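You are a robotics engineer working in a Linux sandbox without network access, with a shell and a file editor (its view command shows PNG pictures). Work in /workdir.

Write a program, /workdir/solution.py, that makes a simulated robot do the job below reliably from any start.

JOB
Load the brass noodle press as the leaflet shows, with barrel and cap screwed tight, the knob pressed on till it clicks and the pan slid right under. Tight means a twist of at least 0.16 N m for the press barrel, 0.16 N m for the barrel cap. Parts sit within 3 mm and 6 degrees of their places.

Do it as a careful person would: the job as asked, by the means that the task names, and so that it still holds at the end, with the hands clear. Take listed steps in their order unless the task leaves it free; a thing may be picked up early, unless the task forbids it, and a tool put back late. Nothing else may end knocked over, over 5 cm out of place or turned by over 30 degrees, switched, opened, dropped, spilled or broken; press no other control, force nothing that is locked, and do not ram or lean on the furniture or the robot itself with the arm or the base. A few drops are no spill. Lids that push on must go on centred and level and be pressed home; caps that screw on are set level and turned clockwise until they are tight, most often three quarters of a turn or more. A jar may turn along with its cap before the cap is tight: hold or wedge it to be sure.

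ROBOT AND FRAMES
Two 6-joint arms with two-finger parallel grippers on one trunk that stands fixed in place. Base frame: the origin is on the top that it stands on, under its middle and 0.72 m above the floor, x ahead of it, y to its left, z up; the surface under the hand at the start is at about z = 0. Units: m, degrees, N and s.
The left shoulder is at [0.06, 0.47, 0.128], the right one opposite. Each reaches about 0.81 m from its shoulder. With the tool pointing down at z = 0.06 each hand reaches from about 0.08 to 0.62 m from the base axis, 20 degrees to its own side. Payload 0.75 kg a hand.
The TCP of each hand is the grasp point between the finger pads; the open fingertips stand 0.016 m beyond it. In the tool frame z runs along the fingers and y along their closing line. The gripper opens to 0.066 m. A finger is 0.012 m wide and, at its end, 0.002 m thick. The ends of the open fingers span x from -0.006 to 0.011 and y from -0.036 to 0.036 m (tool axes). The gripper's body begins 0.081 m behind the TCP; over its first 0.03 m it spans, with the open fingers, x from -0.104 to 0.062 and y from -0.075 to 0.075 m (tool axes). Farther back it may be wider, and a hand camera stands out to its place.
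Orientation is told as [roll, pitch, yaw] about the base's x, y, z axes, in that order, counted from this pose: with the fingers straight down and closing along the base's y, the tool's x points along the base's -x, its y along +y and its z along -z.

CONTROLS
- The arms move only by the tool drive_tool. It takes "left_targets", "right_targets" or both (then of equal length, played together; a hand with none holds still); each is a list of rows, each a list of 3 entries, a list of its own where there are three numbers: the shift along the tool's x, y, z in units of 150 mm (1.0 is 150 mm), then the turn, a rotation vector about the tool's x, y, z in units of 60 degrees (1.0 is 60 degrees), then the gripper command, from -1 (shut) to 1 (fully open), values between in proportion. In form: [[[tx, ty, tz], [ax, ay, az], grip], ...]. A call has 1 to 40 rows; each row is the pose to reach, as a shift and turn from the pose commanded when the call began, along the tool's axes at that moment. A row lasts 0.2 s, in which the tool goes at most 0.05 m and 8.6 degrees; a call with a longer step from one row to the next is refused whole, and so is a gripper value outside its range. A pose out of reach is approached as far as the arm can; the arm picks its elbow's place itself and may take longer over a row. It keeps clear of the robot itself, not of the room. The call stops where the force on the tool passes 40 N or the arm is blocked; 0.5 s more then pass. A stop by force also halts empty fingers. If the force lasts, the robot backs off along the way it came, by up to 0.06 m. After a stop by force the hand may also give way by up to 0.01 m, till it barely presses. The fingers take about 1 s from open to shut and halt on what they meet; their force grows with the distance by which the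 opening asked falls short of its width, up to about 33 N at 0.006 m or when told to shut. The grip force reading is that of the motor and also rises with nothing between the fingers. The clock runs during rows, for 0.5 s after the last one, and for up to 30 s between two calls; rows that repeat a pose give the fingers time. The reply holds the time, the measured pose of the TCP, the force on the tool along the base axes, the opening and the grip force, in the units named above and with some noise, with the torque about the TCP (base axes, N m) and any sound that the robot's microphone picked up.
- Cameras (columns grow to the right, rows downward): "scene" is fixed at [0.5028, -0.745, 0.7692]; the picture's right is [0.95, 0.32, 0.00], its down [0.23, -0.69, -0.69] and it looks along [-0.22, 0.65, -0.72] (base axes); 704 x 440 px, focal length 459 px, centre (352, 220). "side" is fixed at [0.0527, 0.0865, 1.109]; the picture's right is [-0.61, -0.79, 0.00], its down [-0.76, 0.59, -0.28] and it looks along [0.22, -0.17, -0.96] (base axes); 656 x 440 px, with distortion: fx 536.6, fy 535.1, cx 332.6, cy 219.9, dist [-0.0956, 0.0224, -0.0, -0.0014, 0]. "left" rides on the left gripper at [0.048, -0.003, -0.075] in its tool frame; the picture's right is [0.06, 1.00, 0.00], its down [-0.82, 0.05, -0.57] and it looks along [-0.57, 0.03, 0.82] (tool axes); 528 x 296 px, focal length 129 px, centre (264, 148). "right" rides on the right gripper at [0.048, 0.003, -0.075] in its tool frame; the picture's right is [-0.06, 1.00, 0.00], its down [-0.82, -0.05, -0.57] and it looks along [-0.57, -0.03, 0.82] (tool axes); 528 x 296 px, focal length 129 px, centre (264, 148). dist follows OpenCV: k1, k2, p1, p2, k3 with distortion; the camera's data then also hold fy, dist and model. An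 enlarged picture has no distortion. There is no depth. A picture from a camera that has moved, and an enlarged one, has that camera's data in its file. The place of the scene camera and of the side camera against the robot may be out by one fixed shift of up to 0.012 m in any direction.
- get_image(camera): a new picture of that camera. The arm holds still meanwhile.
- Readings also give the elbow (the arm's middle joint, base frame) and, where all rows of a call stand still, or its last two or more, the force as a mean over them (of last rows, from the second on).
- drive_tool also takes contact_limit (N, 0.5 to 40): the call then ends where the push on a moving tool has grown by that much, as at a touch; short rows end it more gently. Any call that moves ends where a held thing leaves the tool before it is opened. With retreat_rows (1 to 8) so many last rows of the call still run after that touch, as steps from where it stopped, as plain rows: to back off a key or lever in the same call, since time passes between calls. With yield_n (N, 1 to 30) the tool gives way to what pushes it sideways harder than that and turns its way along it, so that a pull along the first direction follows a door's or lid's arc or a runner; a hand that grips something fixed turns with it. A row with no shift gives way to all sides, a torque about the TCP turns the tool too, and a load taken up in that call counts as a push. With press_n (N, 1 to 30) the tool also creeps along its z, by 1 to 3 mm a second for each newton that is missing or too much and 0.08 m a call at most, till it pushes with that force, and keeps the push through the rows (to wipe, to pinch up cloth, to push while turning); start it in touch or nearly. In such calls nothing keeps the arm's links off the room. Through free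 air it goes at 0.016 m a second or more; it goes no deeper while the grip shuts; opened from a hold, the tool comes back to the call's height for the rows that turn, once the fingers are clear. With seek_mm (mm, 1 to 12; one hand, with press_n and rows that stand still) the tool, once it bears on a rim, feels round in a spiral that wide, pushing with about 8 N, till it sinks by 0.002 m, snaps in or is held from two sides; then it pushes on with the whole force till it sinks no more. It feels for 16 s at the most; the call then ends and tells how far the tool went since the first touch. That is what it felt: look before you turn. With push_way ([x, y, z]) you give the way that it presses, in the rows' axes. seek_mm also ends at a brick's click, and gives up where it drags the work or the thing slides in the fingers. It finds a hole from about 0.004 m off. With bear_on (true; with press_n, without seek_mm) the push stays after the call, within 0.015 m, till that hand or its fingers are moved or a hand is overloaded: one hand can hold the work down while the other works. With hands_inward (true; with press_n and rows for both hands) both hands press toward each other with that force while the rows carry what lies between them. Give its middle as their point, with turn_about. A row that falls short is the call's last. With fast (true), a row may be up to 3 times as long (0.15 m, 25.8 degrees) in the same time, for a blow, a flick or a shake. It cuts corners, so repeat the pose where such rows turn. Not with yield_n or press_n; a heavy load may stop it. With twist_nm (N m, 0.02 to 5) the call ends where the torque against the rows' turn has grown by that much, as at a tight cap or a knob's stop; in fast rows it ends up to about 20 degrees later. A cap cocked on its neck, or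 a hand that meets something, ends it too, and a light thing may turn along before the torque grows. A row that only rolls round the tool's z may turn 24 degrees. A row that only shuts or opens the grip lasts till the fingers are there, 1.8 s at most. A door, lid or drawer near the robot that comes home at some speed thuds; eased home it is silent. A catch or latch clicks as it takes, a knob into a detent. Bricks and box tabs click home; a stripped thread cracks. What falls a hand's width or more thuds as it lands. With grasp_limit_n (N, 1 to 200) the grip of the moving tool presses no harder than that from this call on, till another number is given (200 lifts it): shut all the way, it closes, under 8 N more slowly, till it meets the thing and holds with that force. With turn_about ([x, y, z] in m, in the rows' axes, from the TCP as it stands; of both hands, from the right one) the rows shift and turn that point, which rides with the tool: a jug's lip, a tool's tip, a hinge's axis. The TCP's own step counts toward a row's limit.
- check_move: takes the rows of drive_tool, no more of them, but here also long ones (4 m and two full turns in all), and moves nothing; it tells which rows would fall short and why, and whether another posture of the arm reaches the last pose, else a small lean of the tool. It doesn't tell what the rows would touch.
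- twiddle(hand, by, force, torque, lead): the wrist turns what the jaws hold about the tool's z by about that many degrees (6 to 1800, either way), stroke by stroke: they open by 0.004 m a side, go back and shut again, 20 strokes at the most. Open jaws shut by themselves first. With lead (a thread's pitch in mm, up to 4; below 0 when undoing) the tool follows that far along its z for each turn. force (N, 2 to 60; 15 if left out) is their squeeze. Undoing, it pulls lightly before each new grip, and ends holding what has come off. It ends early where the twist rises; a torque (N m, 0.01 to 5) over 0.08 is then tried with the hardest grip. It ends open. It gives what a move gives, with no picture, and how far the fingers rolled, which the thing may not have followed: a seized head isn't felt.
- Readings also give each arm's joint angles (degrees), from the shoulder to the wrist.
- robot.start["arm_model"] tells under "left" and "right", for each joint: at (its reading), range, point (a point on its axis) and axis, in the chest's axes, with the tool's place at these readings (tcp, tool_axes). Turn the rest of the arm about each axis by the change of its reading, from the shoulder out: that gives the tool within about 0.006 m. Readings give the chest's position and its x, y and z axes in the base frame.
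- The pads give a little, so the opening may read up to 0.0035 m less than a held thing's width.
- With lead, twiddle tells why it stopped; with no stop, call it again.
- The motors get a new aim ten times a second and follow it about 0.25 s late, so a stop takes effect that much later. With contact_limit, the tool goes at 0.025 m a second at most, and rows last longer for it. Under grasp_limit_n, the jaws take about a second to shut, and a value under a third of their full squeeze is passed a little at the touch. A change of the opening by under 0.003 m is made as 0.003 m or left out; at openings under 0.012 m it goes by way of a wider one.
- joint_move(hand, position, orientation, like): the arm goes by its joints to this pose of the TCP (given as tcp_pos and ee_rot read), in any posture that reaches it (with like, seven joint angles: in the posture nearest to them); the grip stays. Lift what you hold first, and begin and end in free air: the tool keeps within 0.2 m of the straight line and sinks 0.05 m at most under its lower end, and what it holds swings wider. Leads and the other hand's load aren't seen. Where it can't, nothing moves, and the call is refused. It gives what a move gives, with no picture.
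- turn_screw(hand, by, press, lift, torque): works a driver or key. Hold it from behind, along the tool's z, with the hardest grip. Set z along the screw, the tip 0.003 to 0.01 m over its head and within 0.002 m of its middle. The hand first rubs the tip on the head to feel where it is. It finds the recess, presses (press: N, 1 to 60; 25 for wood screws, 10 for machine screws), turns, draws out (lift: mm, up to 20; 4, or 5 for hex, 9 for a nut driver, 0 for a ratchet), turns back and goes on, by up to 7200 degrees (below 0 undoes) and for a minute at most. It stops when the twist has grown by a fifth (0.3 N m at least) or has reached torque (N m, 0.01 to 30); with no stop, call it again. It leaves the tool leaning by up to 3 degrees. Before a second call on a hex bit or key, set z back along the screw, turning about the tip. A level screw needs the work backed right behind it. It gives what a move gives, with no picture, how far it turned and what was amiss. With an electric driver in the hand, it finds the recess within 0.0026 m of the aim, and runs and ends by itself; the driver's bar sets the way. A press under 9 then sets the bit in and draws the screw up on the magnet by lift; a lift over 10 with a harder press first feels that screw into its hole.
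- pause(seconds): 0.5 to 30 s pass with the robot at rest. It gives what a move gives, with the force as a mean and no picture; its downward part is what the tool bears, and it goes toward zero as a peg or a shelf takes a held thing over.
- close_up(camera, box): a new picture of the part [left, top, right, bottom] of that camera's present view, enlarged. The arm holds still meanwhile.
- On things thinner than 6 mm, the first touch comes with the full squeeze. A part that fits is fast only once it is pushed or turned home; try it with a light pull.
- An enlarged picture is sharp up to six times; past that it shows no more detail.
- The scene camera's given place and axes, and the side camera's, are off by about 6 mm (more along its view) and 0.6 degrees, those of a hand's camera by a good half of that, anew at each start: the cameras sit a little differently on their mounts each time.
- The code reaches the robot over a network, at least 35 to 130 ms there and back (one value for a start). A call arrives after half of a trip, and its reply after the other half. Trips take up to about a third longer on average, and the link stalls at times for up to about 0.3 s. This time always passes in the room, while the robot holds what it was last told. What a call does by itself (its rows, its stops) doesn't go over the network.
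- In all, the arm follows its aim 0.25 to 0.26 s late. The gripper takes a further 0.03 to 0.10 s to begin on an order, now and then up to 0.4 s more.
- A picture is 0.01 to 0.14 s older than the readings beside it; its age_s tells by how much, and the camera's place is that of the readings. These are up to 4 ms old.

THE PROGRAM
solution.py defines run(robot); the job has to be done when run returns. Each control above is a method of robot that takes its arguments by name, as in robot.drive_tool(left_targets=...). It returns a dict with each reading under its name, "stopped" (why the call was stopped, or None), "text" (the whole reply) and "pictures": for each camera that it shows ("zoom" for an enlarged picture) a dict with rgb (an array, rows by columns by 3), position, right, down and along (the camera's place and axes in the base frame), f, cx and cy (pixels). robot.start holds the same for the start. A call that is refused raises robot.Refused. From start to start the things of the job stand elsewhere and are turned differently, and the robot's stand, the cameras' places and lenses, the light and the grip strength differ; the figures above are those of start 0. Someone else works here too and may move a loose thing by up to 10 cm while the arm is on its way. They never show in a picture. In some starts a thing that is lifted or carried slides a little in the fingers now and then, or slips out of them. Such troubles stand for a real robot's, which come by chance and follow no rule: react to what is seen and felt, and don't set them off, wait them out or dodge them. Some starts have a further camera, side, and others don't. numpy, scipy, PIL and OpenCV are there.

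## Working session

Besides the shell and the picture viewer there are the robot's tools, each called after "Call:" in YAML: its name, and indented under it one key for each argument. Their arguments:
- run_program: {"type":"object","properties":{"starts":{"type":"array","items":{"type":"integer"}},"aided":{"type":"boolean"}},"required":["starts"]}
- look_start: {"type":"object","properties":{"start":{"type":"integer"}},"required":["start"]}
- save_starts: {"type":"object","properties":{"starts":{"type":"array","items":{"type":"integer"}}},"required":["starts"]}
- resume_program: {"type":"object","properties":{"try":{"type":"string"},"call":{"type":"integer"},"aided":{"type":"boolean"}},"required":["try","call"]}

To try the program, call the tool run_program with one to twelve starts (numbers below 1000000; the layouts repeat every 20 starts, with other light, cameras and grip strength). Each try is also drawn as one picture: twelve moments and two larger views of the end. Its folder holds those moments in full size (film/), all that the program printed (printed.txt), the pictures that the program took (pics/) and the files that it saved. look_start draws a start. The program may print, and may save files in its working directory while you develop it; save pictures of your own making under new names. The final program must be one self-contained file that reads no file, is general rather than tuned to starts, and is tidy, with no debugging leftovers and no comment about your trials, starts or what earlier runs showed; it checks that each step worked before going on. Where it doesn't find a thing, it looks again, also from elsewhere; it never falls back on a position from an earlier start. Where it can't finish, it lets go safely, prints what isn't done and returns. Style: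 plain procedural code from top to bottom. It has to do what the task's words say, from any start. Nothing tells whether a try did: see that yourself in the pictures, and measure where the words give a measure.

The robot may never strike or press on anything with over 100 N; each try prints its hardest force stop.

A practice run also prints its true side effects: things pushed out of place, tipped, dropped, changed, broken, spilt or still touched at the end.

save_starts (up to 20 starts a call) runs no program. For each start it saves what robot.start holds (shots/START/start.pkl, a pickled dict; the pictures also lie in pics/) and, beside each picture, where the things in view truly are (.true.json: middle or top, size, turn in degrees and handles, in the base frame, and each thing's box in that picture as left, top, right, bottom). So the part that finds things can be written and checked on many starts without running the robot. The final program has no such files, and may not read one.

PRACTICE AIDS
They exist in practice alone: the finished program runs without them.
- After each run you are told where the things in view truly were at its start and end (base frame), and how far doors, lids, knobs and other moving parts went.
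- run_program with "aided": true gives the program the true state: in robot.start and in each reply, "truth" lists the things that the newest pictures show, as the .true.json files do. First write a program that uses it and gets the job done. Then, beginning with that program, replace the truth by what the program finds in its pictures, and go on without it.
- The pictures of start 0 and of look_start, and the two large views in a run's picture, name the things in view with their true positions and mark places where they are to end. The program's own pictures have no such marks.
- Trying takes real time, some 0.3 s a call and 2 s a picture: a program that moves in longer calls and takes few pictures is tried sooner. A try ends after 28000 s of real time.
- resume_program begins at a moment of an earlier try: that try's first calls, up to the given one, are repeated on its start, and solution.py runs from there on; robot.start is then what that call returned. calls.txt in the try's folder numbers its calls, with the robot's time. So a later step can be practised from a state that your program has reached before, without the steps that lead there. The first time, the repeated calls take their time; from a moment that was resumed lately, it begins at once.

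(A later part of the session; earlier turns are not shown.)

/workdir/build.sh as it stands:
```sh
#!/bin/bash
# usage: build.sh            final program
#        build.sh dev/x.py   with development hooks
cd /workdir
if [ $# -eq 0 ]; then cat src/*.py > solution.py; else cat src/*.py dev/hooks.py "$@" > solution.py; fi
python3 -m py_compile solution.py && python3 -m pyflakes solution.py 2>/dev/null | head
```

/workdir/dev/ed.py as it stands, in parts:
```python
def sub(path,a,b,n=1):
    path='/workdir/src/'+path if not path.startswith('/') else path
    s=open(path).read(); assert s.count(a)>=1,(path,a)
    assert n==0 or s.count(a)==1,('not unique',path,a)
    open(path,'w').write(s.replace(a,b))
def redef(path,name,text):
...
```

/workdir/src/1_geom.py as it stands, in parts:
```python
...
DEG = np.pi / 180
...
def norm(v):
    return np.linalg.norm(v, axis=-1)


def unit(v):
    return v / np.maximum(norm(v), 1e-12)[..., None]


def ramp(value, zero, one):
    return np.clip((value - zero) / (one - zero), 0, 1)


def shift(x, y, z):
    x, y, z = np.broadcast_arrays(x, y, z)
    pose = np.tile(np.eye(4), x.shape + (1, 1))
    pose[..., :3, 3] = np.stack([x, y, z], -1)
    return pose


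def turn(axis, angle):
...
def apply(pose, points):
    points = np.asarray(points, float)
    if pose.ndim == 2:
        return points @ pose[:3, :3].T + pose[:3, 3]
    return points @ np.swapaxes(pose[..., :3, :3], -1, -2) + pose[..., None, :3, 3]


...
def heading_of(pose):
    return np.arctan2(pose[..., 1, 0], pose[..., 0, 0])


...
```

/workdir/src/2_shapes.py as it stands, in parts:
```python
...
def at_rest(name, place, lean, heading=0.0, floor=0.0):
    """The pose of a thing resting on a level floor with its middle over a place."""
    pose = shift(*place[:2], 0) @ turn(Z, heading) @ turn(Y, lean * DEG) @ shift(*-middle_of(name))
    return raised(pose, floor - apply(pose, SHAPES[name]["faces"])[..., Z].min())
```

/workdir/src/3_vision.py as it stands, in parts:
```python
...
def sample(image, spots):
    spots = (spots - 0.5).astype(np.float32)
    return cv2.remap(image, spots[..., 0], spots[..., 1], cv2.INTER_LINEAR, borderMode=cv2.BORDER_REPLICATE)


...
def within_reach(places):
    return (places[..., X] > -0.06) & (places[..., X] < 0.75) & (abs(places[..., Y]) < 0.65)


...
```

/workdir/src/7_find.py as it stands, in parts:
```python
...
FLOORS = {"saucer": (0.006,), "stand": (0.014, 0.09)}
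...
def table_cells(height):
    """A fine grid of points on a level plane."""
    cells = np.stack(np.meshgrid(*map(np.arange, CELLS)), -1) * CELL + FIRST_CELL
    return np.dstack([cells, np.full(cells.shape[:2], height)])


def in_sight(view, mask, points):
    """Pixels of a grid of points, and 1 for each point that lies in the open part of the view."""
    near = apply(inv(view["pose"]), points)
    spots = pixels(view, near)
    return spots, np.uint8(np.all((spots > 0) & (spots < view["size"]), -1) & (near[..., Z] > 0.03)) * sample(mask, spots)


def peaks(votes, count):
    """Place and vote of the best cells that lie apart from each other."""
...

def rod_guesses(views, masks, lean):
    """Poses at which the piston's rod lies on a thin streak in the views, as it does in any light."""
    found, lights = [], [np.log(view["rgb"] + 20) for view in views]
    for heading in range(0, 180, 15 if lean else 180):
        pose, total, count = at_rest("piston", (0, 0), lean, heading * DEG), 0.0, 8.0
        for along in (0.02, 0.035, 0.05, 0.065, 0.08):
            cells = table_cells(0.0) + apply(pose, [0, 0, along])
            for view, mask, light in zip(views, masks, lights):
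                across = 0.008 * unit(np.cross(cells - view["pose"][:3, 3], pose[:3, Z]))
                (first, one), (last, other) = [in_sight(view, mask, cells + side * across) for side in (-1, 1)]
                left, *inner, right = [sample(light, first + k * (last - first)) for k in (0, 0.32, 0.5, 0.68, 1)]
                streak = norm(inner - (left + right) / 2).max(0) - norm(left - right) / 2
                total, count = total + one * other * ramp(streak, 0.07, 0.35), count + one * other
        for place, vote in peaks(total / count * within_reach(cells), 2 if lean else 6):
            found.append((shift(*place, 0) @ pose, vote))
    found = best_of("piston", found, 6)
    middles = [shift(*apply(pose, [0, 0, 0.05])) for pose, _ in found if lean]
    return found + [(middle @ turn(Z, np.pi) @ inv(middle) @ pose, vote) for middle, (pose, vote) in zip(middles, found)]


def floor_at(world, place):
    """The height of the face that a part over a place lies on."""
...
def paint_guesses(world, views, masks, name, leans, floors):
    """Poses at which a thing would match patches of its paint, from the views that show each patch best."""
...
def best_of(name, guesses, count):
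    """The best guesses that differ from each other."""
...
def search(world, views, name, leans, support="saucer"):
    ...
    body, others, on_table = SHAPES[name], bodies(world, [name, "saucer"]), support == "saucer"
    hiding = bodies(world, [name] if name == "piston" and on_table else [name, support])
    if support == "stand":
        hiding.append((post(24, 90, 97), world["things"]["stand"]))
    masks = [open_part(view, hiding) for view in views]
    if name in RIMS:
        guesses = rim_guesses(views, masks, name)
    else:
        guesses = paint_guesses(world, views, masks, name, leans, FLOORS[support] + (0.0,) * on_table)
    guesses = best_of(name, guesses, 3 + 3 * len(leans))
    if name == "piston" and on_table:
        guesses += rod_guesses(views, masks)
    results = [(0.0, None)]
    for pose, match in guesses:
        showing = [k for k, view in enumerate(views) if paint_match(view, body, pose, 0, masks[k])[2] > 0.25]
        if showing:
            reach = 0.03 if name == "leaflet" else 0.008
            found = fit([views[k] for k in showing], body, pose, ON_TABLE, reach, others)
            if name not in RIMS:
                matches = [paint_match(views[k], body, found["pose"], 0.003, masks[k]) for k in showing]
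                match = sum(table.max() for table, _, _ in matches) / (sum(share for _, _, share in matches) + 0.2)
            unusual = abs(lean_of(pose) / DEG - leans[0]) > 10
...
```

```bash
cd /workdir && cat src/9_job.py
```

```text
# ---------------------------------------------------------------- fitting parts together

# Heights of a part's foot over the table: where it must be centred, where it comes to rest, where it ends.
HEIGHTS = {"die cup": (0.097, 0.09, 0.09), "dough": (0.107, 0.0932, 0.0932), "barrel": (0.099, 0.096, 0.09),
           "piston": (0.17, 0.138, 0.138), "cap": (0.17, 0.1668, 0.1608), "knob": (0.226, 0.2156, 0.2134)}
ROD_TIP, CAP_HOLE, CAP_TOP, PITCH = 0.088, 0.0115, 0.0164, 0.002


def press_so_far(world):
    """The stand and the parts fitted to it, as one body in the stand's frame."""
    things = world["things"]
    return join(SHAPES["stand"], *[moved(SHAPES[name], inv(things["stand"]) @ things[name]) for name in world["fitted"]])


def views_of_work(world, arm, points, cameras=None):
    """Views of points at the press, each camera set right by the press's outline. The hand's comes first."""
    stand, press = world["things"]["stand"], press_so_far(world)
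    others = bodies(world, ["stand", *world["fitted"]])
    views = []
    for camera in [None, *(world["cameras"] if cameras is None else cameras)]:
        view = look(world, arm, points) if camera is None else look_fixed(world, camera, points)
        found = fit([view], press, stand, [0.002] * 3 + [0.006] * 3, 0.003, others, shift(*np.mean(points, 0)))
        view["sure"] = found["score"] > 0.35 and found["count"] > 25
        view["error"] = stand @ inv(found["pose"]) if view["sure"] else np.eye(4)
        view["pose"] = view["error"] @ view["pose"]
        view["covers"] = [(body, view["error"] @ pose) for body, pose in view["covers"]]
        if camera is None or view["sure"]:
            views.append(view)
    return views


def hand_error(world, arm, name):
    """Where the hand truly is against where its joints tell, as seen on a part at the press."""
    return views_of_work(world, arm, corners(name, world["things"][name], 0.04), [])[0]["error"]


def aim(world, arm, pose):
    """Looks at the held part and the press together; returns the tool pose that would give the part a pose."""
    name, held = arm["held"]
    points = np.concatenate([corners(name, true_tool(arm) @ held, 0.01), corners(name, pose, 0.025)])
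    own, *fixed = views_of_work(world, arm, points)
    error = own["error"]
    fit_load(world, arm, [own, *fixed] if own["sure"] else [own], error @ true_tool(arm))
    if fixed and not own["sure"]:
        told = true_tool(arm) @ arm["held"][1]
        found = fit(fixed, load_shape(arm), told, [0.004, 0.004, 0.002] + [0.01] * 3, 0.005, bodies(world, [name]))
        error = found["pose"] @ inv(told) if found["score"] > 0.35 else error
    return inv(error) @ tool_for(arm, pose, error @ true_tool(arm))


def height_over(arm, goal):
    """How far the held part's foot is above where the goal would have it."""
    return ((true_tool(arm) - goal) @ arm["held"][1])[Z, 3]


def enter(world, arm, gate, depth, short):
    """Centres the held part over a gate and lowers it by depth beyond; it may stay short of that by so much."""
    name = arm["held"][0]
    for _ in range(4):
        goal = aim(world, arm, gate)
        go_straight(arm, raised(goal, 0.012), 0.008)
        creep(arm, raised(goal, 0.006), arm["held"][1][:3, 3], step=0.003)
        goal = aim(world, arm, gate)
        creep(arm, raised(goal, -depth), arm["held"][1][:3, 3], depth)
        goal = aim(world, arm, gate)
        if height_over(arm, goal) < short - depth:
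            return
        go_straight(arm, raised(goal, 0.02), 0.008)
    raise Setback(f"the {name} does not go into its place")


def on_axis(world, height):
    return raised(world["things"]["stand"], height)


def rod_tip(world):
    return shift(*apply(world["things"]["piston"], [0, 0, ROD_TIP]))


def nearest_arm(world):
    return min(world["arms"].values(), key=lambda arm: norm(arm["shoulder"] - world["things"]["stand"][:3, 3]))


def inspect(world, arm, name, guesses):
    """Measures where a part at the press is, and tells whether it shows. The first guess has the benefit of the doubt."""
    views = views_of_work(world, arm, corners(name, guesses[0], 0.025))
    spread = [0.003, 0.003, 0.0005, 0.003, 0.003, 0.03] if name == "pan" else [0.003, 0.003, 0.004, 0.06, 0.06, 0.03]
    fits = [fit(views, SHAPES[name], pose, spread, 0.004, bodies(world, [name])) for pose in guesses]
    found = max(fits, key=lambda entry: entry["score"] + 0.08 * (entry is fits[0]))
    if found["score"] > 0.35:
        world["things"][name] = right_way_round(views, name, found["pose"])
    return found["score"] > 0.35


def place_at_press(world, name):
    """A part's foot in the stand's frame."""
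    return (inv(world["things"]["stand"]) @ world["things"][name])[:3, 3]


def is_seated(world, name, highest):
    """Tells whether a part stands on the press's axis, at most so high."""
    place = place_at_press(world, name)
    return (norm(place[:2]) < 0.0035 and HEIGHTS[name][2] - 0.004 < place[Z] < highest
            and lean_of(world["things"][name]) < 6 * DEG)


def check_seat(world, arm, name, height, play):
    shows = inspect(world, arm, name, [on_axis(world, height), world["things"][name]])
    if not shows or not is_seated(world, name, height + play):
        raise Setback(f"the {name} does not seem to sit in its place")


def put_in(world, name):
    """Brings a part to the press, lowers it into its place and lets go."""
    gate, rest, _ = HEIGHTS[name]
    if is_seated(world, name, rest + 0.004):
        return
    top = {"barrel": HEIGHTS["piston"][1], "cap": HEIGHTS["knob"][0]}.get(name, gate)
    arm = fetch(world, name, [on_axis(world, rest), on_axis(world, top + 0.022)])
    if name == "barrel":
        enter(world, arm, on_axis(world, top - 0.008), 0.008, 0.005)
    if name == "cap":
        enter(world, arm, raised(rod_tip(world), -CAP_HOLE), 0.012, 0.006)
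    if name in ("dough", "piston"):
        enter(world, arm, on_axis(world, gate), gate - rest - 0.002, 0.003)
    else:
        enter(world, arm, on_axis(world, gate), gate - rest + 0.002, 0.004)
    let_go(world, arm)
    check_seat(world, arm, name, rest, 0.004)


def screw(world, name):
    """Turns a part that rests on its thread clockwise, stroke by stroke, until it is tight."""
    _, rest, end = HEIGHTS[name]
    axis, arm = world["things"]["stand"][:3, 3], nearest_arm(world)
    bearing = np.arctan2(*(axis - arm["shoulder"])[[Y, X]])
    top, grip = 2 * middle_of(name)[Z], {"barrel": 0.054, "cap": 0.007}[name]
    park(world, other_arm(world, arm))
    arm["asked"] = OPEN
    travel(world, arm, hand_pose(*axis[:2], rest + top + 0.03, bearing, 15 * DEG))
    back = inv(hand_error(world, arm, name))
    go_straight(arm, back @ hand_pose(*axis[:2], rest + grip + 0.01, bearing), 0.01)
    twist, firm, turned = 0.0, 0.0, 0.0
    for stroke in range(7):
        roll(arm, -160 * DEG - arm["command"][5])
        height = max(rest - 0.0017 * stroke, end) + grip
        goal = back @ hand_pose(*axis[:2], height, heading_of(true_tool(arm) @ DOWN))
        go_straight(arm, raised(goal, 0.007), 0.01)
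        creep(arm, goal, np.zeros(3), step=0.003)
        set_grip(arm, 0)
        while arm["command"][5] < 150 * DEG and twist < 0.45 and firm < 40 * DEG:
            step = 15 * DEG if twist < 0.18 else 3 * DEG
            twist, turned = roll(arm, step), turned + step
            firm = firm + step if twist > 0.27 else 0.0
        set_grip(arm, OPEN)
        if twist >= 0.45 or firm >= 40 * DEG:
            break
    roll(arm, -arm["command"][5])
    go_straight(arm, back @ hand_pose(*axis[:2], rest + top + 0.04, bearing, 15 * DEG), 0.01)
    if twist < 0.27:
        raise Setback(f"the {name} does not get tight")
    if turned < 0.85 * (rest - end) / PITCH * 2 * np.pi:
        check_seat(world, arm, name, end, 0.0025)
    world["things"][name] = on_axis(world, end)


def hold_rod(world, arm):
    """Grips the piston's rod with the fingers lying on the cap, so that a push on the rod spares the dough."""
    cap = world["things"]["cap"]
    choices = hand_pose(0, 0, CAP_TOP + 0.009, SPINS, np.array([[-75], [-67.5], [75]]) * DEG) @ shift(*-PAD)
    without_rod = dict(world, things={name: pose for name, pose in world["things"].items() if name != "piston"})
    tool = cap @ best_grip(without_rod, arm, "cap", [cap, raised(cap, 0.005)], choices)
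    arm["asked"] = open_width("piston")
    travel(world, arm, raised(tool @ shift(0, 0, -0.07), 0.005))
    for distance in (0.03, 0):
        back = inv(hand_error(world, arm, "cap"))
        close_in(arm, raised(back @ tool @ shift(0, 0, -distance), 0.003))
    go_straight(arm, raised(back @ tool, -0.009), 0.005, free=False)
    set_grip(arm, 0)
    if abs(arm["opening"] + 0.001 - GRIPS["piston"][1]) > 0.003:
        raise Setback("the fingers missed the rod")


def leave_rod(arm):
    relax(arm)
    set_grip(arm, open_width("piston"))
    go_straight(arm, raised(true_tool(arm), 0.005), 0.005, free=False)
    go_straight(arm, true_tool(arm) @ shift(0, 0, -0.06), 0.012)


def press_knob(world, name):
    """Sets the knob on the rod and presses it until it clicks, while the other hand holds the rod."""
    gate, rest, end = HEIGHTS[name]
    tip = rod_tip(world)
    arm = fetch(world, name, [raised(tip, end - gate), raised(tip, 0.022)])
    holder = other_arm(world, arm)
    enter(world, arm, tip, gate - rest - 0.002, 0.003)
    hold_rod(world, holder)
    joints, begin = true_joints(arm), true_tool(arm)
    for force in range(14, 64, 4):
        reply = push(arm, joints, np.array([0, 0, -force]))
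        if any(sound in str(reply.get("heard")) for sound in ("snap", "click")):
            break
        if force == 62 or reply["stopped"] or (begin - true_tool(arm))[Z, 3] > 0.012:
            raise Setback("the knob did not click")
    relax(arm)
    release(world, arm)
    world["things"][name] = raised(tip, end - gate)
    world["fitted"].add(name)
    go_straight(arm, raised(true_tool(arm), 0.035), 0.01)
    leave_rod(holder)
    park(world, holder)


# The pan's x in the stand's frame: where it may first be let go, where again, and at the back stop.
PAN_STOPS = [-0.0597, -0.0277, -0.0037]


def pan_track(world, first=-np.inf, last=PAN_STOPS[-1]):
    """Poses of the pan from in front of the stand up to the back stop, or a stretch of them.

    The track swerves where the robot's pole is in the way.
    """
    stand, rim = world["things"]["stand"], skin("pan", 0.004)
    rim = rim[rim[:, Z] > 0.036] * [1, 1, 0.5]
    track, side, yaw = [], 0, 0
    for x in np.arange(PAN_STOPS[-1], max(first - 0.006, -0.15), -0.008):
        sides, yaws = np.mgrid[side - 10:side + 11, yaw - 6:yaw + 7].reshape(2, -1)
        poses = stand @ shift(x, sides * MM, 0.014) @ turn(Z, yaws * DEG)
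        legs = distance_to(apply(poses, rim), "stand", stand).min(1)
        pole = distance_to(apply(poses, rim), "pole foot", np.eye(4)).min(1)
        cost = np.maximum(1 - legs / 0.003, 0) ** 2 + np.maximum(1 - pole / 0.012, 0) ** 2
        k = np.argmin(cost + 0.002 * abs(sides) + 0.004 * abs(yaws))
        track, side, yaw = [poses[k]] * int(x < last + 0.001) + track, sides[k], yaws[k]
        if distance_to(apply(raised(poses[k], 0.045), rim), "stand", stand).min() > 0.009:
            break
    return track


def guide(world, arm, track):
    """Leads the held pan through poses as far as it will go.

    Returns the true joint angles at the beginning and at each pose that it has reached.
    """
    error, trail = aim(world, arm, track[0]) @ arm["held"][1] @ inv(track[0]), [true_joints(arm)]
    for pose in track:
        for _ in range(5):
            make_up(arm, error @ pose @ inv(arm["held"][1]))
            off = (inv(error @ pose) @ true_tool(arm) @ arm["held"][1])[:3, 3]
            if (off[X] > -0.002 and abs(off[Y]) < 0.002) or norm(arm["force"]) > 18:
                break
        if off[X] < -0.004 or norm(arm["force"]) > 18:
            relax(arm)
            break
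        trail.append(true_joints(arm))
    return trail


def enter_pan(world):
    """Carries the pan to the stand and brings its front half in between the legs. Returns the arm."""
    *track, last = pan_track(world, last=PAN_STOPS[0])
    track = [raised(pose, 0.01) for pose in [*track, last]] + [raised(last, 0.002)]
    arm = fetch(world, "pan", [*track[::-1], raised(track[0], 0.025)])
    close_in(arm, raised(aim(world, arm, track[0]), 0.008))
    for side in (0, -0.004, 0.004):
        trial = [pose @ shift(0, side * ramp(k, len(track) - 2, 3), 0) for k, pose in enumerate(track)]
        close_in(arm, aim(world, arm, trial[0]))
        trail = guide(world, arm, trial)
        if len(trail) >= len(trial):
            return arm
        follow(arm, trail[::-1], 0.01, free=False)
    raise Setback("the pan jams between the legs")


def take_handle(world, track):
    """Grips the handle of the pan that lies in the stand, in a way that suits the track ahead. Returns the arm."""
    choices = np.array([shift(-along, 0, 0.004) @ grips("pan") for along in (0, 0.01, 0.02)])
    way = [*track[::-1], raised(track[0], 0.05)]
    arm = min(world["arms"].values(), key=lambda arm: effort(world, arm, "pan", way, choices).min())
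    park(world, other_arm(world, arm))
    reach_round(world, arm, "pan", best_grip(world, arm, "pan", way, choices))
    grasp(world, arm, "pan")
    return arm


def pan_is_in(world, pose):
    """Tells whether a pan at this pose is in between the legs."""
    x, y, z = (inv(world["things"]["stand"]) @ pose)[:3, 3]
    return PAN_STOPS[0] - 0.015 < x < 0.02 and abs(y) < 0.015 and 0.008 < z < 0.03


def on_plate(world, pose):
    """The pose of a pan that has come down on the stand's plate."""
    return raised(levelled(pose), 0.014 - pose[Z, 3])


def slide_pan(world, name):
    """Slides the pan under the press, right up to the back stop."""
    seat = world["things"]["stand"] @ shift(PAN_STOPS[-1], 0, 0.014)
    arm, x = None, place_at_press(world, name)[X]
    if not pan_is_in(world, world["things"][name]):
        arm, x = enter_pan(world), PAN_STOPS[0]
    for stop in [stop for stop in PAN_STOPS[1:-1] if stop > x + 0.005] + PAN_STOPS[-1:]:
        track, x = pan_track(world, min(x, stop), stop), stop
        if arm is not None and not np.isfinite(effort(world, arm, name, track, holds(arm)).min()):
            let_go(world, arm)
        if arm is None or arm["held"] is None:
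            arm = take_handle(world, track)
        guide(world, arm, track)
    go_straight(arm, raised(aim(world, arm, seat), 0.008), 0.008, free=False)
    creep(arm, raised(aim(world, arm, seat), -0.002), arm["held"][1][:3, 3], 0.002)
    let_go(world, arm)
    shows = inspect(world, arm, name, [on_plate(world, world["things"][name]), seat])
    x, y, _ = place_at_press(world, name)
    if not shows or np.hypot(min(x - PAN_STOPS[-1], 0), y) > 0.0022:
        raise Setback("the pan does not seem to be right under the press")


# ---------------------------------------------------------------- the job

def back_off(world, arm):
    """Brings a hand into free air. It lets go of a pan that is between the legs."""
    if arm["held"] and arm["held"][0] == "pan" and pan_is_in(world, true_tool(arm) @ arm["held"][1]):
        release(world, arm)
    if arm["held"]:
        lift(world, arm)
    else:
        set_grip(arm, max(arm["asked"], arm["opening"] + 0.025))
        go_straight(arm, raised(true_tool(arm), 0.01) @ shift(0, 0, -0.045), 0.01, free=False)
    reset_command(arm)


def clear_hands(world):
    """After a setback, frees the hands, puts down what they hold and parks them."""
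    for arm in world["arms"].values():
        if has_lost(arm):
            name, pose = arm["held"]
            world["things"][name], arm["held"] = true_tool(arm) @ pose, None
    busy = [arm for arm in world["arms"].values() if arm["held"] or not is_parked(arm)]
    for arm in busy:
        relax(arm)
    for arm in sorted(busy, key=lambda arm: arm["held"] is None):
        back_off(world, arm)
    for arm in sorted(busy, key=lambda arm: arm["held"] is not None):
        if arm["held"]:
            put_aside(world, arm)
        park(world, arm)


def find_again(world, name):
    """Finds out where a part is now: at the press if it was there last, else anywhere."""
    last, guesses = world["things"].get(name), []
    if last is not None and name == "pan" and pan_is_in(world, last):
        guesses = [on_plate(world, last)]
    if last is not None and name != "pan" and norm(place_at_press(world, name)[:2]) < 0.015:
        gate, rest, end = HEIGHTS[name]
        guesses = [on_axis(world, height) for height in (rest, end, gate)]
    arm = nearest_arm(world)
    for heading in (0, 45, -45) if guesses else ():
        travel(world, arm, viewpoint(world, arm, apply(guesses[0], middle_of(name)), 0.19, heading * DEG, 42 * DEG))
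        if inspect(world, arm, name, guesses):
            return
    park(world, arm)
    survey(world, [name], fallen=True)
    if name not in world["things"]:
        raise Setback(f"the {name} is nowhere to be seen")


STEPS = [("die cup", [put_in]), ("dough", [put_in]), ("barrel", [put_in, screw]), ("piston", [put_in]),
         ("cap", [put_in, screw]), ("knob", [press_knob]), ("pan", [slide_pan])]


def fit_part(world, name, actions):
    """Does one step of the leaflet, trying again after setbacks. From the second on, it shuns the grip that failed."""
    world["shunned"] = []
    for attempt in range(8):
        try:
            if attempt > 0:
                clear_hands(world)
            if name not in world["fitted"]:
                if attempt > 0 or name not in world["things"]:
                    find_again(world, name)
                for action in actions:
                    action(world, name)
            world["fitted"].add(name)
            return
        except (Setback, world["robot"].Refused) as trouble:
            print(f"Setback: {trouble}.")
            if attempt > 0:
                world["shunned"] += world["last_grip"]
    raise Setback(f"the {name} could not be fitted")


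def run(robot):
    world = new_world(robot)
    try:
        get_bearings(world)
        survey(world, ["leaflet", "colander", "barrel", "cap", "die cup", "knob", "saucer", "dough", "pan", "piston"])
        for name, actions in STEPS:
            fit_part(world, name, actions)
        for arm in world["arms"].values():
            park(world, arm)
        print("The press is loaded.")
        return
    except (Setback, robot.Refused) as trouble:
        print(f"Stopping: {trouble}. Not fitted:", ", ".join(name for name in PARTS if name not in world["fitted"]))
    for _ in range(3):
        try:
            return clear_hands(world)
        except (Setback, robot.Refused) as trouble:
            print(f"The hands are not clear: {trouble}.")
```

```bash
cd /workdir && cat dev/data2.py dev/t8.py dev/dbg.py dev/whole.py dev/drop.py dev/hooks.py dev/sum.sh dev/lg.sh; cat dev/ed.py
```

```text
from data import *
import os,cv2
def pictures_of(d):
    fs=sorted(glob.glob(d+'/pics/*_zoom.png'),key=lambda f:int(os.path.basename(f).split('_')[0]))
    calls=[int(l.split()[0]) for l in open(d+'/calls.txt') if 'close_up' in l]
    return dict(zip(calls,fs))
def load_pic(f):
    p=json.load(open(f[:-4]+'.json')); p['rgb']=cv2.imread(f)[...,::-1].copy(); return p
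def view_from(w,start,f):
    p=load_pic(f)
    for c in w['cameras']:
        if norm(np.array(p['position'])-start['pictures'][c]['position'])<0.001:
            return dict(view_of(p,w['cameras'][c][0],w['cameras'][c][1],robot_covers(w)),tag=c)
    best=None
    for h,arm in w['arms'].items():
        tool=told_pose(p)@inv(arm['camera']); read=joints_for(arm,tool)
        cost=-slack(arm,read+arm['offsets']).clip(max=0)*10+norm(tool[:3,3]-arm['shoulder'])
        if best is None or cost<best[0]: best=cost,arm,read
    _,arm,read=best
    tool=tool_at(arm,read+arm['offsets'])
    return dict(view_of(p,tool@arm['camera']@arm['mount'],arm['cast'],robot_covers(w,arm)+[(fingers(OPEN),tool)]),tag=arm['hand'],file=f)
def layout_truth(s):
    truth={}
    for f in glob.glob(f'/workdir/shots/{s%20}/pics/*.true.json'):
        for t in json.load(open(f))['things']: truth.setdefault(t['name'],t)
    T={n:true_pose(n,truth[t]) for n,t in NAMES.items() if t in truth}
    return T
STANDS={0:(.38,.05),1:(.18,-.05),2:(.33,0),3:(.33,.1),4:(.38,-.05),5:(.33,0),6:(.33,0),7:(.33,-.05),8:(.28,-.05),9:(.33,-.05),10:(.33,0),11:(.33,-.05),12:(.33,0),13:(.38,-.05),14:(.38,-.05),15:(.38,-.05),16:(.33,.1),17:(.38,-.05),18:(.33,0),19:(.33,0)}
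def run_data(d,steps=1):
    d='/workdir/runs/'+d; s=int(d.split('start')[1])
    w,n,start=pickle.load(open(d+'/ck_bearings.pkl','rb'))
    n2=pickle.load(open(d+'/ck_survey.pkl','rb'))[1]
    P=pictures_of(d); ks=[k for k in P if n<k<=n2][:(3*len(w['cameras'])+8)*steps]
    V=[view_from(w,start,P[k]) for k in ks]
    fix=w['things']['stand']@shift(-STANDS[s%20][0],-STANDS[s%20][1],0)
    return V,w,{k:fix@T for k,T in layout_truth(s).items()}
def all_data():
    for s in STARTS: yield str(s),lambda s=s: survey_data(s)
    for f in sorted(glob.glob('/workdir/runs/0[3-9]*/ck_survey.pkl')):
        d=f.split('/')[-2]
        if os.path.exists(f.replace('survey','bearings')): yield d,lambda d=d: run_data(d)
from data2 import *
def lying():
    d='/workdir/runs/048_start71'
    w,n,start=pickle.load(open(d+'/ck_barrel.pkl','rb')); w['things'].pop('piston')
    for a in w['arms'].values(): a['read']=joints_for(a,parking(a))-a['offsets']
    P=pictures_of(d); fix=w['things']['stand']@shift(-.33,.05,0)
    return lambda a,b: ([view_from(w,start,P[k]) for k in P if a<k<=b][:14],w,dict(piston=fix@at_rest('piston',(0.305,-0.249),100.5,-137*DEG)))
def job(item):
    tag,get=DATA[item]
    V,w,T=get()
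    for n in ('leaflet','colander','barrel','cap','die cup','knob','saucer','dough','pan'):
        if n in T:
            f=fit(V,SHAPES[n],T[n],ON_TABLE,0.008,[]); w['things'][n]=f['pose']
    for which in ('all','noside'):
        out=tag+' '+which
        U=[v for v in V if which=='all' or v['tag']!='side']
        masks=[open_part(v,bodies(w,['saucer'])) for v in U]; body=SHAPES['piston']
        for lean in (0,100.5) if 'ly' in tag else (0,):
            t0=time.time(); G=rod_guesses(U,masks,lean)
            out+=' %.0fs| '%(time.time()-t0)
            for P,vote in G:
                showing=[v for k,v in enumerate(U) if paint_match(v,body,P,0,masks[k])[2]>0.25]
                f=fit(showing,body,P,ON_TABLE,0.008,bodies(w,['saucer'])) if showing else dict(score=0,pose=P,count=0)
                gap=min(distance_to(apply(f['pose'],skin('piston',0.01)),*o).min() for o in obstacles(w,['saucer']))
                out+=' %s%s%.2f/%.2f/%d'%('*' if alike('piston',f['pose'],T['piston']) else ' ','x' if gap<-0.004 else '',vote,f['score'],f['count'])
        print(out,flush=True)
L=lying()
DATA=[('ly%d'%i,lambda a=a: L(a,a+20)) for i,a in enumerate((519,539,582))]+list(all_data())
import multiprocessing as mp
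cv2.setNumThreads(1)
with mp.Pool(2) as p: p.map(job,range(len(DATA))[:int(sys.argv[1])],1)
_fit=fit
_tag=[None]
def fit(views,body,pose,spread,reach,others=(),pivot=None):
    f=_fit(views,body,pose,spread,reach,others,pivot)
    if _tag[0]:
        name=[n for n in SHAPES if SHAPES[n] is body]
        name=name[0] if name else 'work'
        m=np.zeros(3) if name in SHAPES else apply(inv(pose),pivot[:3,3]) if pivot is not None else RING
        say(' fit',name,'%.2f n%d'%(f['score'],f['count']),'moved',(apply(f['pose'],m)-apply(pose,m))*1000,to_vector(f['pose']@inv(pose))[3:]/DEG,'sd',np.sqrt(np.diag(np.linalg.inv(f['known'])))*np.r_[[1000]*3,[1/DEG]*3])
        if _tag[0]>1:
            for v in views: snap(v,[(body,f['pose'])],name,others)
    return f
_steer=steer
def steer(arm,move,point):
    r=_steer(arm,move,point)
    if _tag[0] and _goal[0] is not None:
        g=_goal[0]; say('   steer',np.array(move)*1000,'->',(apply(true_tool(arm),point)-apply(g,point))*1000,'rot',to_vector(true_tool(arm)@inv(g))[3:]/DEG,'Fz %.0f'%r[arm['hand']+'_ft_force'][2])
    return r
_creep=creep; _goal=[None]
def creep(arm,goal,point,*a,**k):
    _goal[0]=goal if _verbose[0] else None; n=_state['calls']; m0=(apply(true_tool(arm),point)-apply(goal,point))*1000
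    r=_creep(arm,goal,point,*a,**k)
    say('  creep',m0,'->',(apply(true_tool(arm),point)-apply(goal,point))*1000,'rot',to_vector(true_tool(arm)@inv(goal))[3:]/DEG,'in',_state['calls']-n,'elbow %.0f'%(true_joints(arm)[2]/DEG))
    return r
_verbose=[0]
_plan=plan
def plan(world,name,poses):
    t=_time.process_time(); arm,kind,rest=_plan(world,name,poses)
    say('PLAN',name,arm['hand'],kind,TILTS[kind%len(TILTS)]/DEG,None if rest is None else (rest[:3,3],lean_of(rest)/DEG),'%.1fs'%(_time.process_time()-t))
    return arm,kind,rest
_drive=drive
def drive(arm,commands,**k):
    r=_drive(arm,commands,**k)
    if _verbose[0]>1 and arm['held']:
        P=inv(_world[0]['things']['stand'])@true_tool(arm)@arm['held'][1]
        say('   at',P[:3,3]*1000,to_vector(P)[3:]/DEG,r[arm['hand']+'_ft_force'])
    return r
_world=[None]

_gc=guess_command
def guess_command(arm):
    st=[s.name for s in _tb.extract_stack(limit=9)][:-1]
    if arm['command'] is not None and 'reset_command' not in st: say('  RESYNC',arm['hand'],(arm['command']-arm['read']-lead(arm,arm['read'],0))/DEG,arm['force'],'at',true_tool(arm)[:3,3]*1000,st)
    _gc(arm)

_rwr=right_way_round
def right_way_round(views,name,pose):
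    r=_rwr(views,name,pose)
    if name in HOLES: say('ENDS',name,'lean %.0f'%(lean_of(pose)/DEG),['%.2f'%max(holes_seen(v,name,e) for v in views) for e in (pose,end_for_end(name,pose))],'FLIP' if r is not pose else '')
    return r
# ---- whole-run harness
import builtins as _bi, collections as _col, traceback as _tb
_NAMES={"die cup":"die cup","dough":"pandan dough","barrel":"press barrel","piston":"piston","cap":"barrel cap","knob":"push knob","pan":"catch pan"}
_ring=_col.deque(maxlen=10)
_fit2=fit
def fit(views,body,pose,spread,reach,others=(),pivot=None):
    f=_fit2(views,body,pose,spread,reach,others,pivot)
    name=[n for n in SHAPES if SHAPES[n] is body]
    _ring.append((views[:3],body,f['pose'],others,'%d_%s_%02d'%(_state['calls'],name[0] if name else 'work',100*f['score'])))
    return f
def _dump():
    for views,body,pose,others,tag in list(_ring):
        if 'work' in tag and len(views)==1 and len(body['faces'])>600 and _ring[-1][4]!=tag and not tag.startswith(str(_state['calls']-2)): continue
        for v in views: snap(v,[(body,pose)],tag,others)
    _ring.clear()
def print(*a,**k):
    _bi.print(*a,**k)
    if 'file' not in k:
        say('PRINT',*a)
        if 'loaded' not in str(a): _dump()
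def _truth(name):
    t=_state['truth'].get(_NAMES[name]); return t and (t['centre'],t.get('tilt'),t.get('yaw'))
_fit_part=fit_part
def fit_part(world,name,actions):
    if name in world['fitted']: return
    _world[0]=world; _tag[0]=_TAG
    say('=====',name,'cpu %.0f'%_time.process_time())
    _fit_part(world,name,actions)
    say('DONE',name,'truth',_truth(name)); checkpoint(world,name)
_inspect=inspect
def inspect(world,arm,name,guesses):
    r=_inspect(world,arm,name,guesses); say('INSPECT',name,r,place_at_press(world,name)*1000,'%.1f'%(lean_of(world['things'][name])/DEG),'truth',_truth(name)); return r
_grasp=grasp
def grasp(world,arm,name):
    P=world['things'][name]; m=middle_of(name) if name!='pan' else [-0.024,0,0.02]
    try: _grasp(world,arm,name)
    finally: say('GRASP',name,arm['hand'],'opening %.1f'%(arm['opening']*1000),'est',(inv(world['things']['stand'])@P@shift(*m))[:3,3]*1000,'truth',_truth(name),'tilt %.0f'%(lean_of(true_tool(arm)@DOWN)/DEG))
_roll=roll; _tw=[]
def roll(arm,angle):
    t=_roll(arm,angle)
    if arm['asked']==0: _tw.append((angle,t))
    elif _tw: say('  stroke %.0f deg, twist max %.2f last'%(sum(a for a,_ in _tw)/DEG,max(t for _,t in _tw)),np.array([t for _,t in _tw[-5:]])); _tw.clear()
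    return t
_push=push
def push(arm,joints,force):
    r=_push(arm,joints,force); say('  push',force,'read',r[arm['hand']+'_ft_force'],r.get('heard'),'z %.1f'%(true_tool(arm)[2,3]*1000)); return r
_survey=survey; _gb=get_bearings; _nw=new_world
def survey(world,names,**k):
    if _RESUME and len(names)>5: return
    _tag[0]=0; _survey(world,names,**k); _tag[0]=_TAG
    say('SURVEY',{n:(np.round(apply(world['things'][n],middle_of(n))*1000).tolist(),round(lean_of(world['things'][n])/DEG)) if n in world['things'] else None for n in names},'stand',world['things']['stand'][:2,3]*1000)
    if len(names)>5: checkpoint(world,'survey')
def get_bearings(world):
    if not _RESUME: _gb(world); checkpoint(world,'bearings')
def new_world(robot):
    return restore(robot,_RESUME) if _RESUME else _nw(robot)
_RESUME=None; _TAG=1
_run=run
def run(robot):
    try: _run(_Robot(robot))
    except Exception:
        say(_tb.format_exc()); _dump(); raise
    say('END cpu %.0f'%_time.process_time())
# practice only: lets each part fall once, part way through its first carry
_dropped=set(); _DROP=["die cup","dough","barrel","piston","cap","knob","pan"]; _share=[0.35]
_follow=follow
def follow(arm,path,stride=0.04,free=True,**k):
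    st=[s.name for s in _tb.extract_stack(limit=4)]
    if arm['held'] and arm['held'][0] in _DROP and arm['held'][0] not in _dropped and 'carry' in st:
        name=arm['held'][0]; _dropped.add(name)
        a=true_joints(arm); pts=[]
        for b in path: pts+=steps_between(arm,a,b,0.02); a=b
        _follow(arm,pts[:max(1,int(len(pts)*_share[0]))],stride,free)
        say('DROP',name,'from',(true_tool(arm)@arm['held'][1])[:3,3]*1000)
        set_grip(arm,arm['opening']+0.008); set_grip(arm,0)
    return _follow(arm,path,stride,free,**k)
_take=take
def take(world,arm,name,kind):
    say('TAKE',name,'est',apply(world['things'][name],middle_of(name))*1000,'lean %.0f'%(lean_of(world['things'][name])/DEG),'truth',_truth(name))
    return _take(world,arm,name,kind)


# ================= development hooks (not part of the final program)
import traceback as _tb, os as _os, pickle as _pickle, sys as _sys, time as _time, copy as _copy
_sys.path.insert(0, '/workdir/dev')
from load import overlay as _overlay
np.set_printoptions(precision=2, suppress=True, linewidth=200)
_state = dict(calls=0, clock=0.0, n=0, truth={}, views=[])

class _Robot:
    def __init__(self, robot): self._r = robot; self.start = robot.start; self.Refused = robot.Refused; _note(robot.start)
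    def __getattr__(self, name):
        f = getattr(self._r, name)
        def g(**k):
            _state['calls'] += 1
            try: r = f(**k)
            except self.Refused as e:
                _state['calls'] -= 1; say('  REFUSED', name, str(k)[:300], [s.name for s in _tb.extract_stack(limit=9)]); raise
            _note(r)
            if r.get('stopped') or (name in ('drive_tool', 'joint_move') and _odd(r)):
                say('  <%s> %s' % (name, _short(r)))
            return r
        return g
def _odd(r):
    return [l for l in r['text'].split('\n') if l.strip() and not l.startswith(('left_', 'right_', 'chest', 'clock', 'truth', 'left joints allow', 'right joints allow', 'stops so far'))]
def _short(r):
    return ' | '.join(_odd(r))[:500] + (' STOPPED' if r.get('stopped') else '') + ' keys=%s' % [k for k in r if not k.startswith(('left', 'right', 'chest', 'clock', 'truth', 'text', 'pictures', 'stop'))]
def _note(r):
    _state['clock'] = r.get('clock', _state['clock'])
    for t in r.get('truth') or []: _state['truth'][t['name']] = t
def say(*a):
    with open('log.txt', 'a') as f: print('[%d %.0fs]' % (_state['calls'], _state['clock']), *a, file=f)
def snap(view, items, tag, others=()):
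    _state['n'] += 1
    im = _overlay(globals(), view, items, 2 if view['size'][0] < 600 else 1.5, others)
    cv2.imwrite('ov_%03d_%s.jpg' % (_state['n'], tag.replace(' ', '_')), im, [cv2.IMWRITE_JPEG_QUALITY, 88])
def slim(view):
    return dict(view, rgb=view['rgb'].astype(np.float16), maps={})
def checkpoint(world, tag):
    w = dict(world, robot=None, arms={h: dict(a, robot=None) for h, a in world['arms'].items()})
    start = {k: v for k, v in world['robot'].start.items()}
    _pickle.dump((w, _state['calls'], start), open('ck_%s.pkl' % tag.replace(' ', '_'), 'wb')); say('checkpoint', tag)
def restore(robot, path):
    w, _state['calls'], robot.start = _pickle.load(open(path, 'rb'))
    w['robot'] = robot; w['fitted'] = set(w['fitted']); w.setdefault('overviews', 1); w.setdefault('shunned', []); w.setdefault('last_grip', [])
    for a in w['arms'].values(): a['robot'] = robot; a.setdefault('force', np.zeros(3))
    return w
#!/bin/bash
# usage: sum.sh run_prefix
for d in /workdir/runs/$1*; do echo "== $(basename $d)"; grep -h "PRINT\|Traceback\|Error\|END\|stopped in\|DONE pan\|DONE knob" $d/log.txt | sed -E 's/ +/ /g' | cut -c1-${W:-200}; done
#!/bin/bash
# usage: lg.sh run from_call to_call [all]
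f=$(ls -d /workdir/runs/$1*)/log.txt
awk -v a=$2 -v b=$3 '{n=substr($1,2)+0; if (n>=a && n<=b) print}' $f | if [ -z "$4" ]; then grep -v "fit work\|push \[0. 0. 0.\]\|checkpoint"; else cat; fi | sed -E 's/ sd \[.*//; s/ +/ /g; s/np.float64//g' | cut -c1-${W:-170}
def sub(path,a,b,n=1):
    path='/workdir/src/'+path if not path.startswith('/') else path
    s=open(path).read(); assert s.count(a)>=1,(path,a)
    assert n==0 or s.count(a)==1,('not unique',path,a)
    open(path,'w').write(s.replace(a,b))
def redef(path,name,text):
    import re
    path='/workdir/src/'+path
    s=open(path).read()
    m=re.search(r'^def %s\(.*?(?=^\S|\Z)'%name,s,re.S|re.M)
    m=re.compile(r'^def %s\(.*?\n(?=\n\n\S|\Z)'%name,re.S|re.M).search(s); assert m,name
    new=text.strip('\n')+'\n' if text.strip() else ''
    s=s[:m.start()]+new+(s[m.end():] if new else s[m.end():].lstrip('\n'))
    open(path,'w').write(s)
```

```bash
cd /workdir/dev && cat > e1.py <<'EOF'
from ed import *
redef('7_find.py','rod_guesses','''
def rod_guesses(views, masks, lean):
    """Poses at which the piston's rod lies on a thin streak in the views, as it does in any light."""
    found, lights, table = [], [np.log(view["rgb"] + 20) for view in views], table_cells(0.0)
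    for heading in range(0, 180, 15 if lean else 180):
        pose, total, count = at_rest("piston", (0, 0), lean, heading * DEG), 0.0, 8.0
        for along in (0.02, 0.035, 0.05, 0.065, 0.08):
            cells = table + apply(pose, [0, 0, along])
            for view, mask, light in zip(views, masks, lights):
                across = 0.008 * unit(np.cross(cells - view["pose"][:3, 3], pose[:3, Z]))
                (first, one), (last, other) = [in_sight(view, mask, cells + side * across) for side in (-1, 1)]
                left, *inner, right = [sample(light, first + k * (last - first)) for k in (0, 0.32, 0.5, 0.68, 1)]
                streak = norm(inner - (left + right) / 2).max(0) - norm(left - right) / 2
                total, count = total + one * other * ramp(streak, 0.07, 0.35), count + one * other
        for place, vote in peaks(total / count * within_reach(table), 2 if lean else 6):
            found.append((shift(*place, 0) @ pose, vote))
    if not lean:
        return found
    return [(at_rest("piston", apply(pose, [0, 0, along]), lean, heading_of(pose @ turn(Y, -lean * DEG)) + swap), vote)
            for pose, vote in best_of("piston", found, 3) for along in (0.035, 0.05, 0.065) for swap in (0, np.pi)]
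''')
sub('7_find.py','''    else:
        guesses = paint_guesses(world, views, masks, name, leans, FLOORS[support] + (0.0,) * on_table)
    guesses = best_of(name, guesses, 3 + 3 * len(leans))
    if name == "piston" and on_table:
        guesses += rod_guesses(views, masks)
''','''    else:
        guesses = paint_guesses(world, views, masks, name, leans, FLOORS[support] + (0.0,) * on_table)
    guesses = best_of(name, guesses, 3 + 3 * len(leans))
    if name == "piston" and on_table:
        guesses += [guess for lean in leans for guess in rod_guesses(views, masks, lean)]
''')
EOF
python3 e1.py && cat data.py load.py | head -80 && cd .. && ./build.sh && cd dev && time python3 t8.py 3
```

```text
import sys,pickle,glob,time,json
sys.path.insert(0,'/workdir/dev')
from load import *; from mont import mont
load(globals())
np.set_printoptions(precision=2,suppress=True,linewidth=200)
NAMES={'die cup':'die cup','dough':'pandan dough','barrel':'press barrel','piston':'piston','cap':'barrel cap','knob':'push knob','pan':'catch pan','leaflet':'leaflet','colander':'colander','saucer':'flat dough saucer'}
def survey_data(s):
    d=glob.glob(f'/workdir/runs/01[012]_start{s}')[0]
    views,things,truth=pickle.load(open(d+'/views.pkl','rb'))
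    for f in glob.glob(f'/workdir/shots/{s%20}/pics/*.true.json'):
        for t in json.load(open(f))['things']: truth.setdefault(t['name'],t)
    return [dict(v,rgb=v['rgb'].astype(np.float32),tag=c) for c,v in views],things,truth
STARTS=[20,21,2]+list(range(23,40))
def true_pose(name,t):
    c=np.array(t['centre']); yaw=t['yaw']*DEG; H={'die cup':.017,'dough':.045,'barrel':.08,'piston':.088,'cap':.0164,'knob':.031,'saucer':.006,'colander':.125}
    if name=='pan': return shift(c[0],c[1],c[2]-.02)@turn(Z,yaw+np.pi/2)@shift(.024,0,0)
    if name=='leaflet': return shift(c[0],c[1],0)@turn(Z,yaw+np.pi/2)@shift(-.0965,0,0)@turn(Y,30*DEG)
    return shift(*c)@turn(Z,yaw)@turn(Y,t['tilt']*DEG)@shift(0,0,-H[name]/2)
_sd=survey_data
def survey_data(s):
    V,things,truth=_sd(s)
    d=glob.glob(f'/workdir/runs/01[012]_start{s}')[0]
    w=pickle.load(open(d+'/ck_bearings.pkl','rb'))[0]; w['things']=things
    for v in V: v['covers']=v['covers']+(robot_covers(w) if v['tag'] not in SIDE else robot_covers(w,w['arms'][v['tag']]))
    return V,w,{n:true_pose(n,truth[t]) for n,t in NAMES.items() if t in truth}
import glob,os
def load(ns,upto='9'):
    for f in sorted(glob.glob('/workdir/src/*.py')):
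        if os.path.basename(f)[0]<=upto: exec(compile(open(f).read(),f,'exec'),ns)
def overlay(ns,view,items,z=2,others=()):
    import cv2,numpy as np
    im=cv2.resize(np.clip(view['rgb'][...,::-1],0,255),None,fx=z,fy=z,interpolation=cv2.INTER_CUBIC)
    im=(255*(np.clip(im,0,255)/255.)**.75).astype(np.uint8)
    for body,T in items:
        o=ns['outline'](view,body,T,others)
        for u,b in zip(o['spots'],o['border']):
            cv2.circle(im,tuple(((u*z-.5)*16).astype(int).tolist()),15,(255,0,60) if b else (255,255,0),-1,cv2.LINE_AA,4)
    return im
ly1 all 7s|   0.72/0.27/283  0.50/0.36/597  0.38/0.30/206  0.35/0.23/273  0.35/0.16/570  0.31/0.28/272 77s|   0.77/0.39/568 *0.77/0.47/538  0.77/0.45/564 *0.77/0.51/569  0.77/0.50/521 *0.77/0.55/628  0.60/0.37/539  0.60/0.37/521  0.60/0.44/529 *0.60/0.45/510  0.60/0.46/512  0.60/0.39/575  0.58/0.28/643  0.58/0.32/563  0.58/0.29/618  0.58/0.33/471  0.58/0.28/578  0.58/0.29/416
ly0 all 7s|   0.61/0.19/413  0.49/0.23/591  0.44/0.32/606  x0.38/0.42/79  0.38/0.31/156  0.38/0.25/382 94s|   0.74/0.38/683  0.74/0.40/677  0.74/0.42/688 *0.74/0.45/704  0.74/0.48/688 *0.74/0.53/756  0.62/0.27/555  0.62/0.26/517  0.62/0.27/516  0.62/0.36/478  0.62/0.23/481  0.62/0.33/434  0.61/0.29/759  0.61/0.26/735  0.61/0.31/739  0.61/0.29/706  0.61/0.31/731  0.61/0.25/665
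ly1 noside 5s|   0.62/0.24/231  0.43/0.25/202  0.39/0.22/797  0.38/0.26/243  0.37/0.30/477  0.32/0.46/346 68s|   0.70/0.45/440 *0.70/0.53/398  0.70/0.52/397 *0.70/0.82/483  0.70/0.49/373 *0.70/0.56/491  0.63/0.43/445  0.63/0.48/418  0.63/0.43/431 *0.63/0.54/510  0.63/0.41/414 *0.63/0.50/508  0.60/0.37/408  0.60/0.37/388  0.60/0.44/393 *0.60/0.43/376  0.60/0.48/375  0.60/0.38/449
ly0 noside 6s|   0.46/0.14/315  0.46/0.32/128  0.40/0.31/218  0.39/0.31/474  x0.38/0.42/79  0.38/0.26/475 72s|   0.68/0.41/516  0.68/0.34/521  0.68/0.45/528 *0.68/0.47/536  0.68/0.49/537 *0.68/0.51/618  0.58/0.23/454  0.58/0.23/376  0.58/0.25/379  0.58/0.27/339  0.58/0.18/352  0.58/0.28/305  0.57/0.32/547  0.57/0.34/491  0.57/0.36/544 *0.57/0.38/522  0.57/0.36/535  0.57/0.41/544
ly2 all 8s|   0.71/0.32/259  0.50/0.27/643  0.40/0.34/654  0.38/0.30/244  0.37/0.25/359  0.30/0.18/428 88s|   0.73/0.37/540 *0.73/0.46/535  0.73/0.43/536 *0.73/0.59/527  0.73/0.48/529 *0.73/0.53/621  0.61/0.32/969  0.61/0.33/880  0.61/0.32/893  0.61/0.33/796  0.61/0.30/812  0.61/0.34/605  0.60/0.28/971  0.60/0.27/997  0.60/0.30/1020  0.60/0.31/1025  0.60/0.28/1065  0.60/0.29/1051
ly2 noside 6s|   0.56/0.36/152  0.56/0.26/171  0.45/0.27/364  0.44/0.25/492  0.44/0.32/145  0.41/0.36/283 64s|   0.67/0.41/414  0.67/0.38/412  0.67/0.47/413 *0.67/0.47/409  0.67/0.48/405 *0.67/0.60/410  0.65/0.30/748  0.65/0.31/667  0.65/0.30/680  0.65/0.32/585  0.65/0.30/611  0.65/0.36/423  0.60/0.28/663  0.60/0.37/287  0.60/0.32/557  0.60/0.31/192  0.60/0.24/470  0.60/0.27/202
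real	6m31.637s
user	9m11.426s
sys	0m13.923s
```

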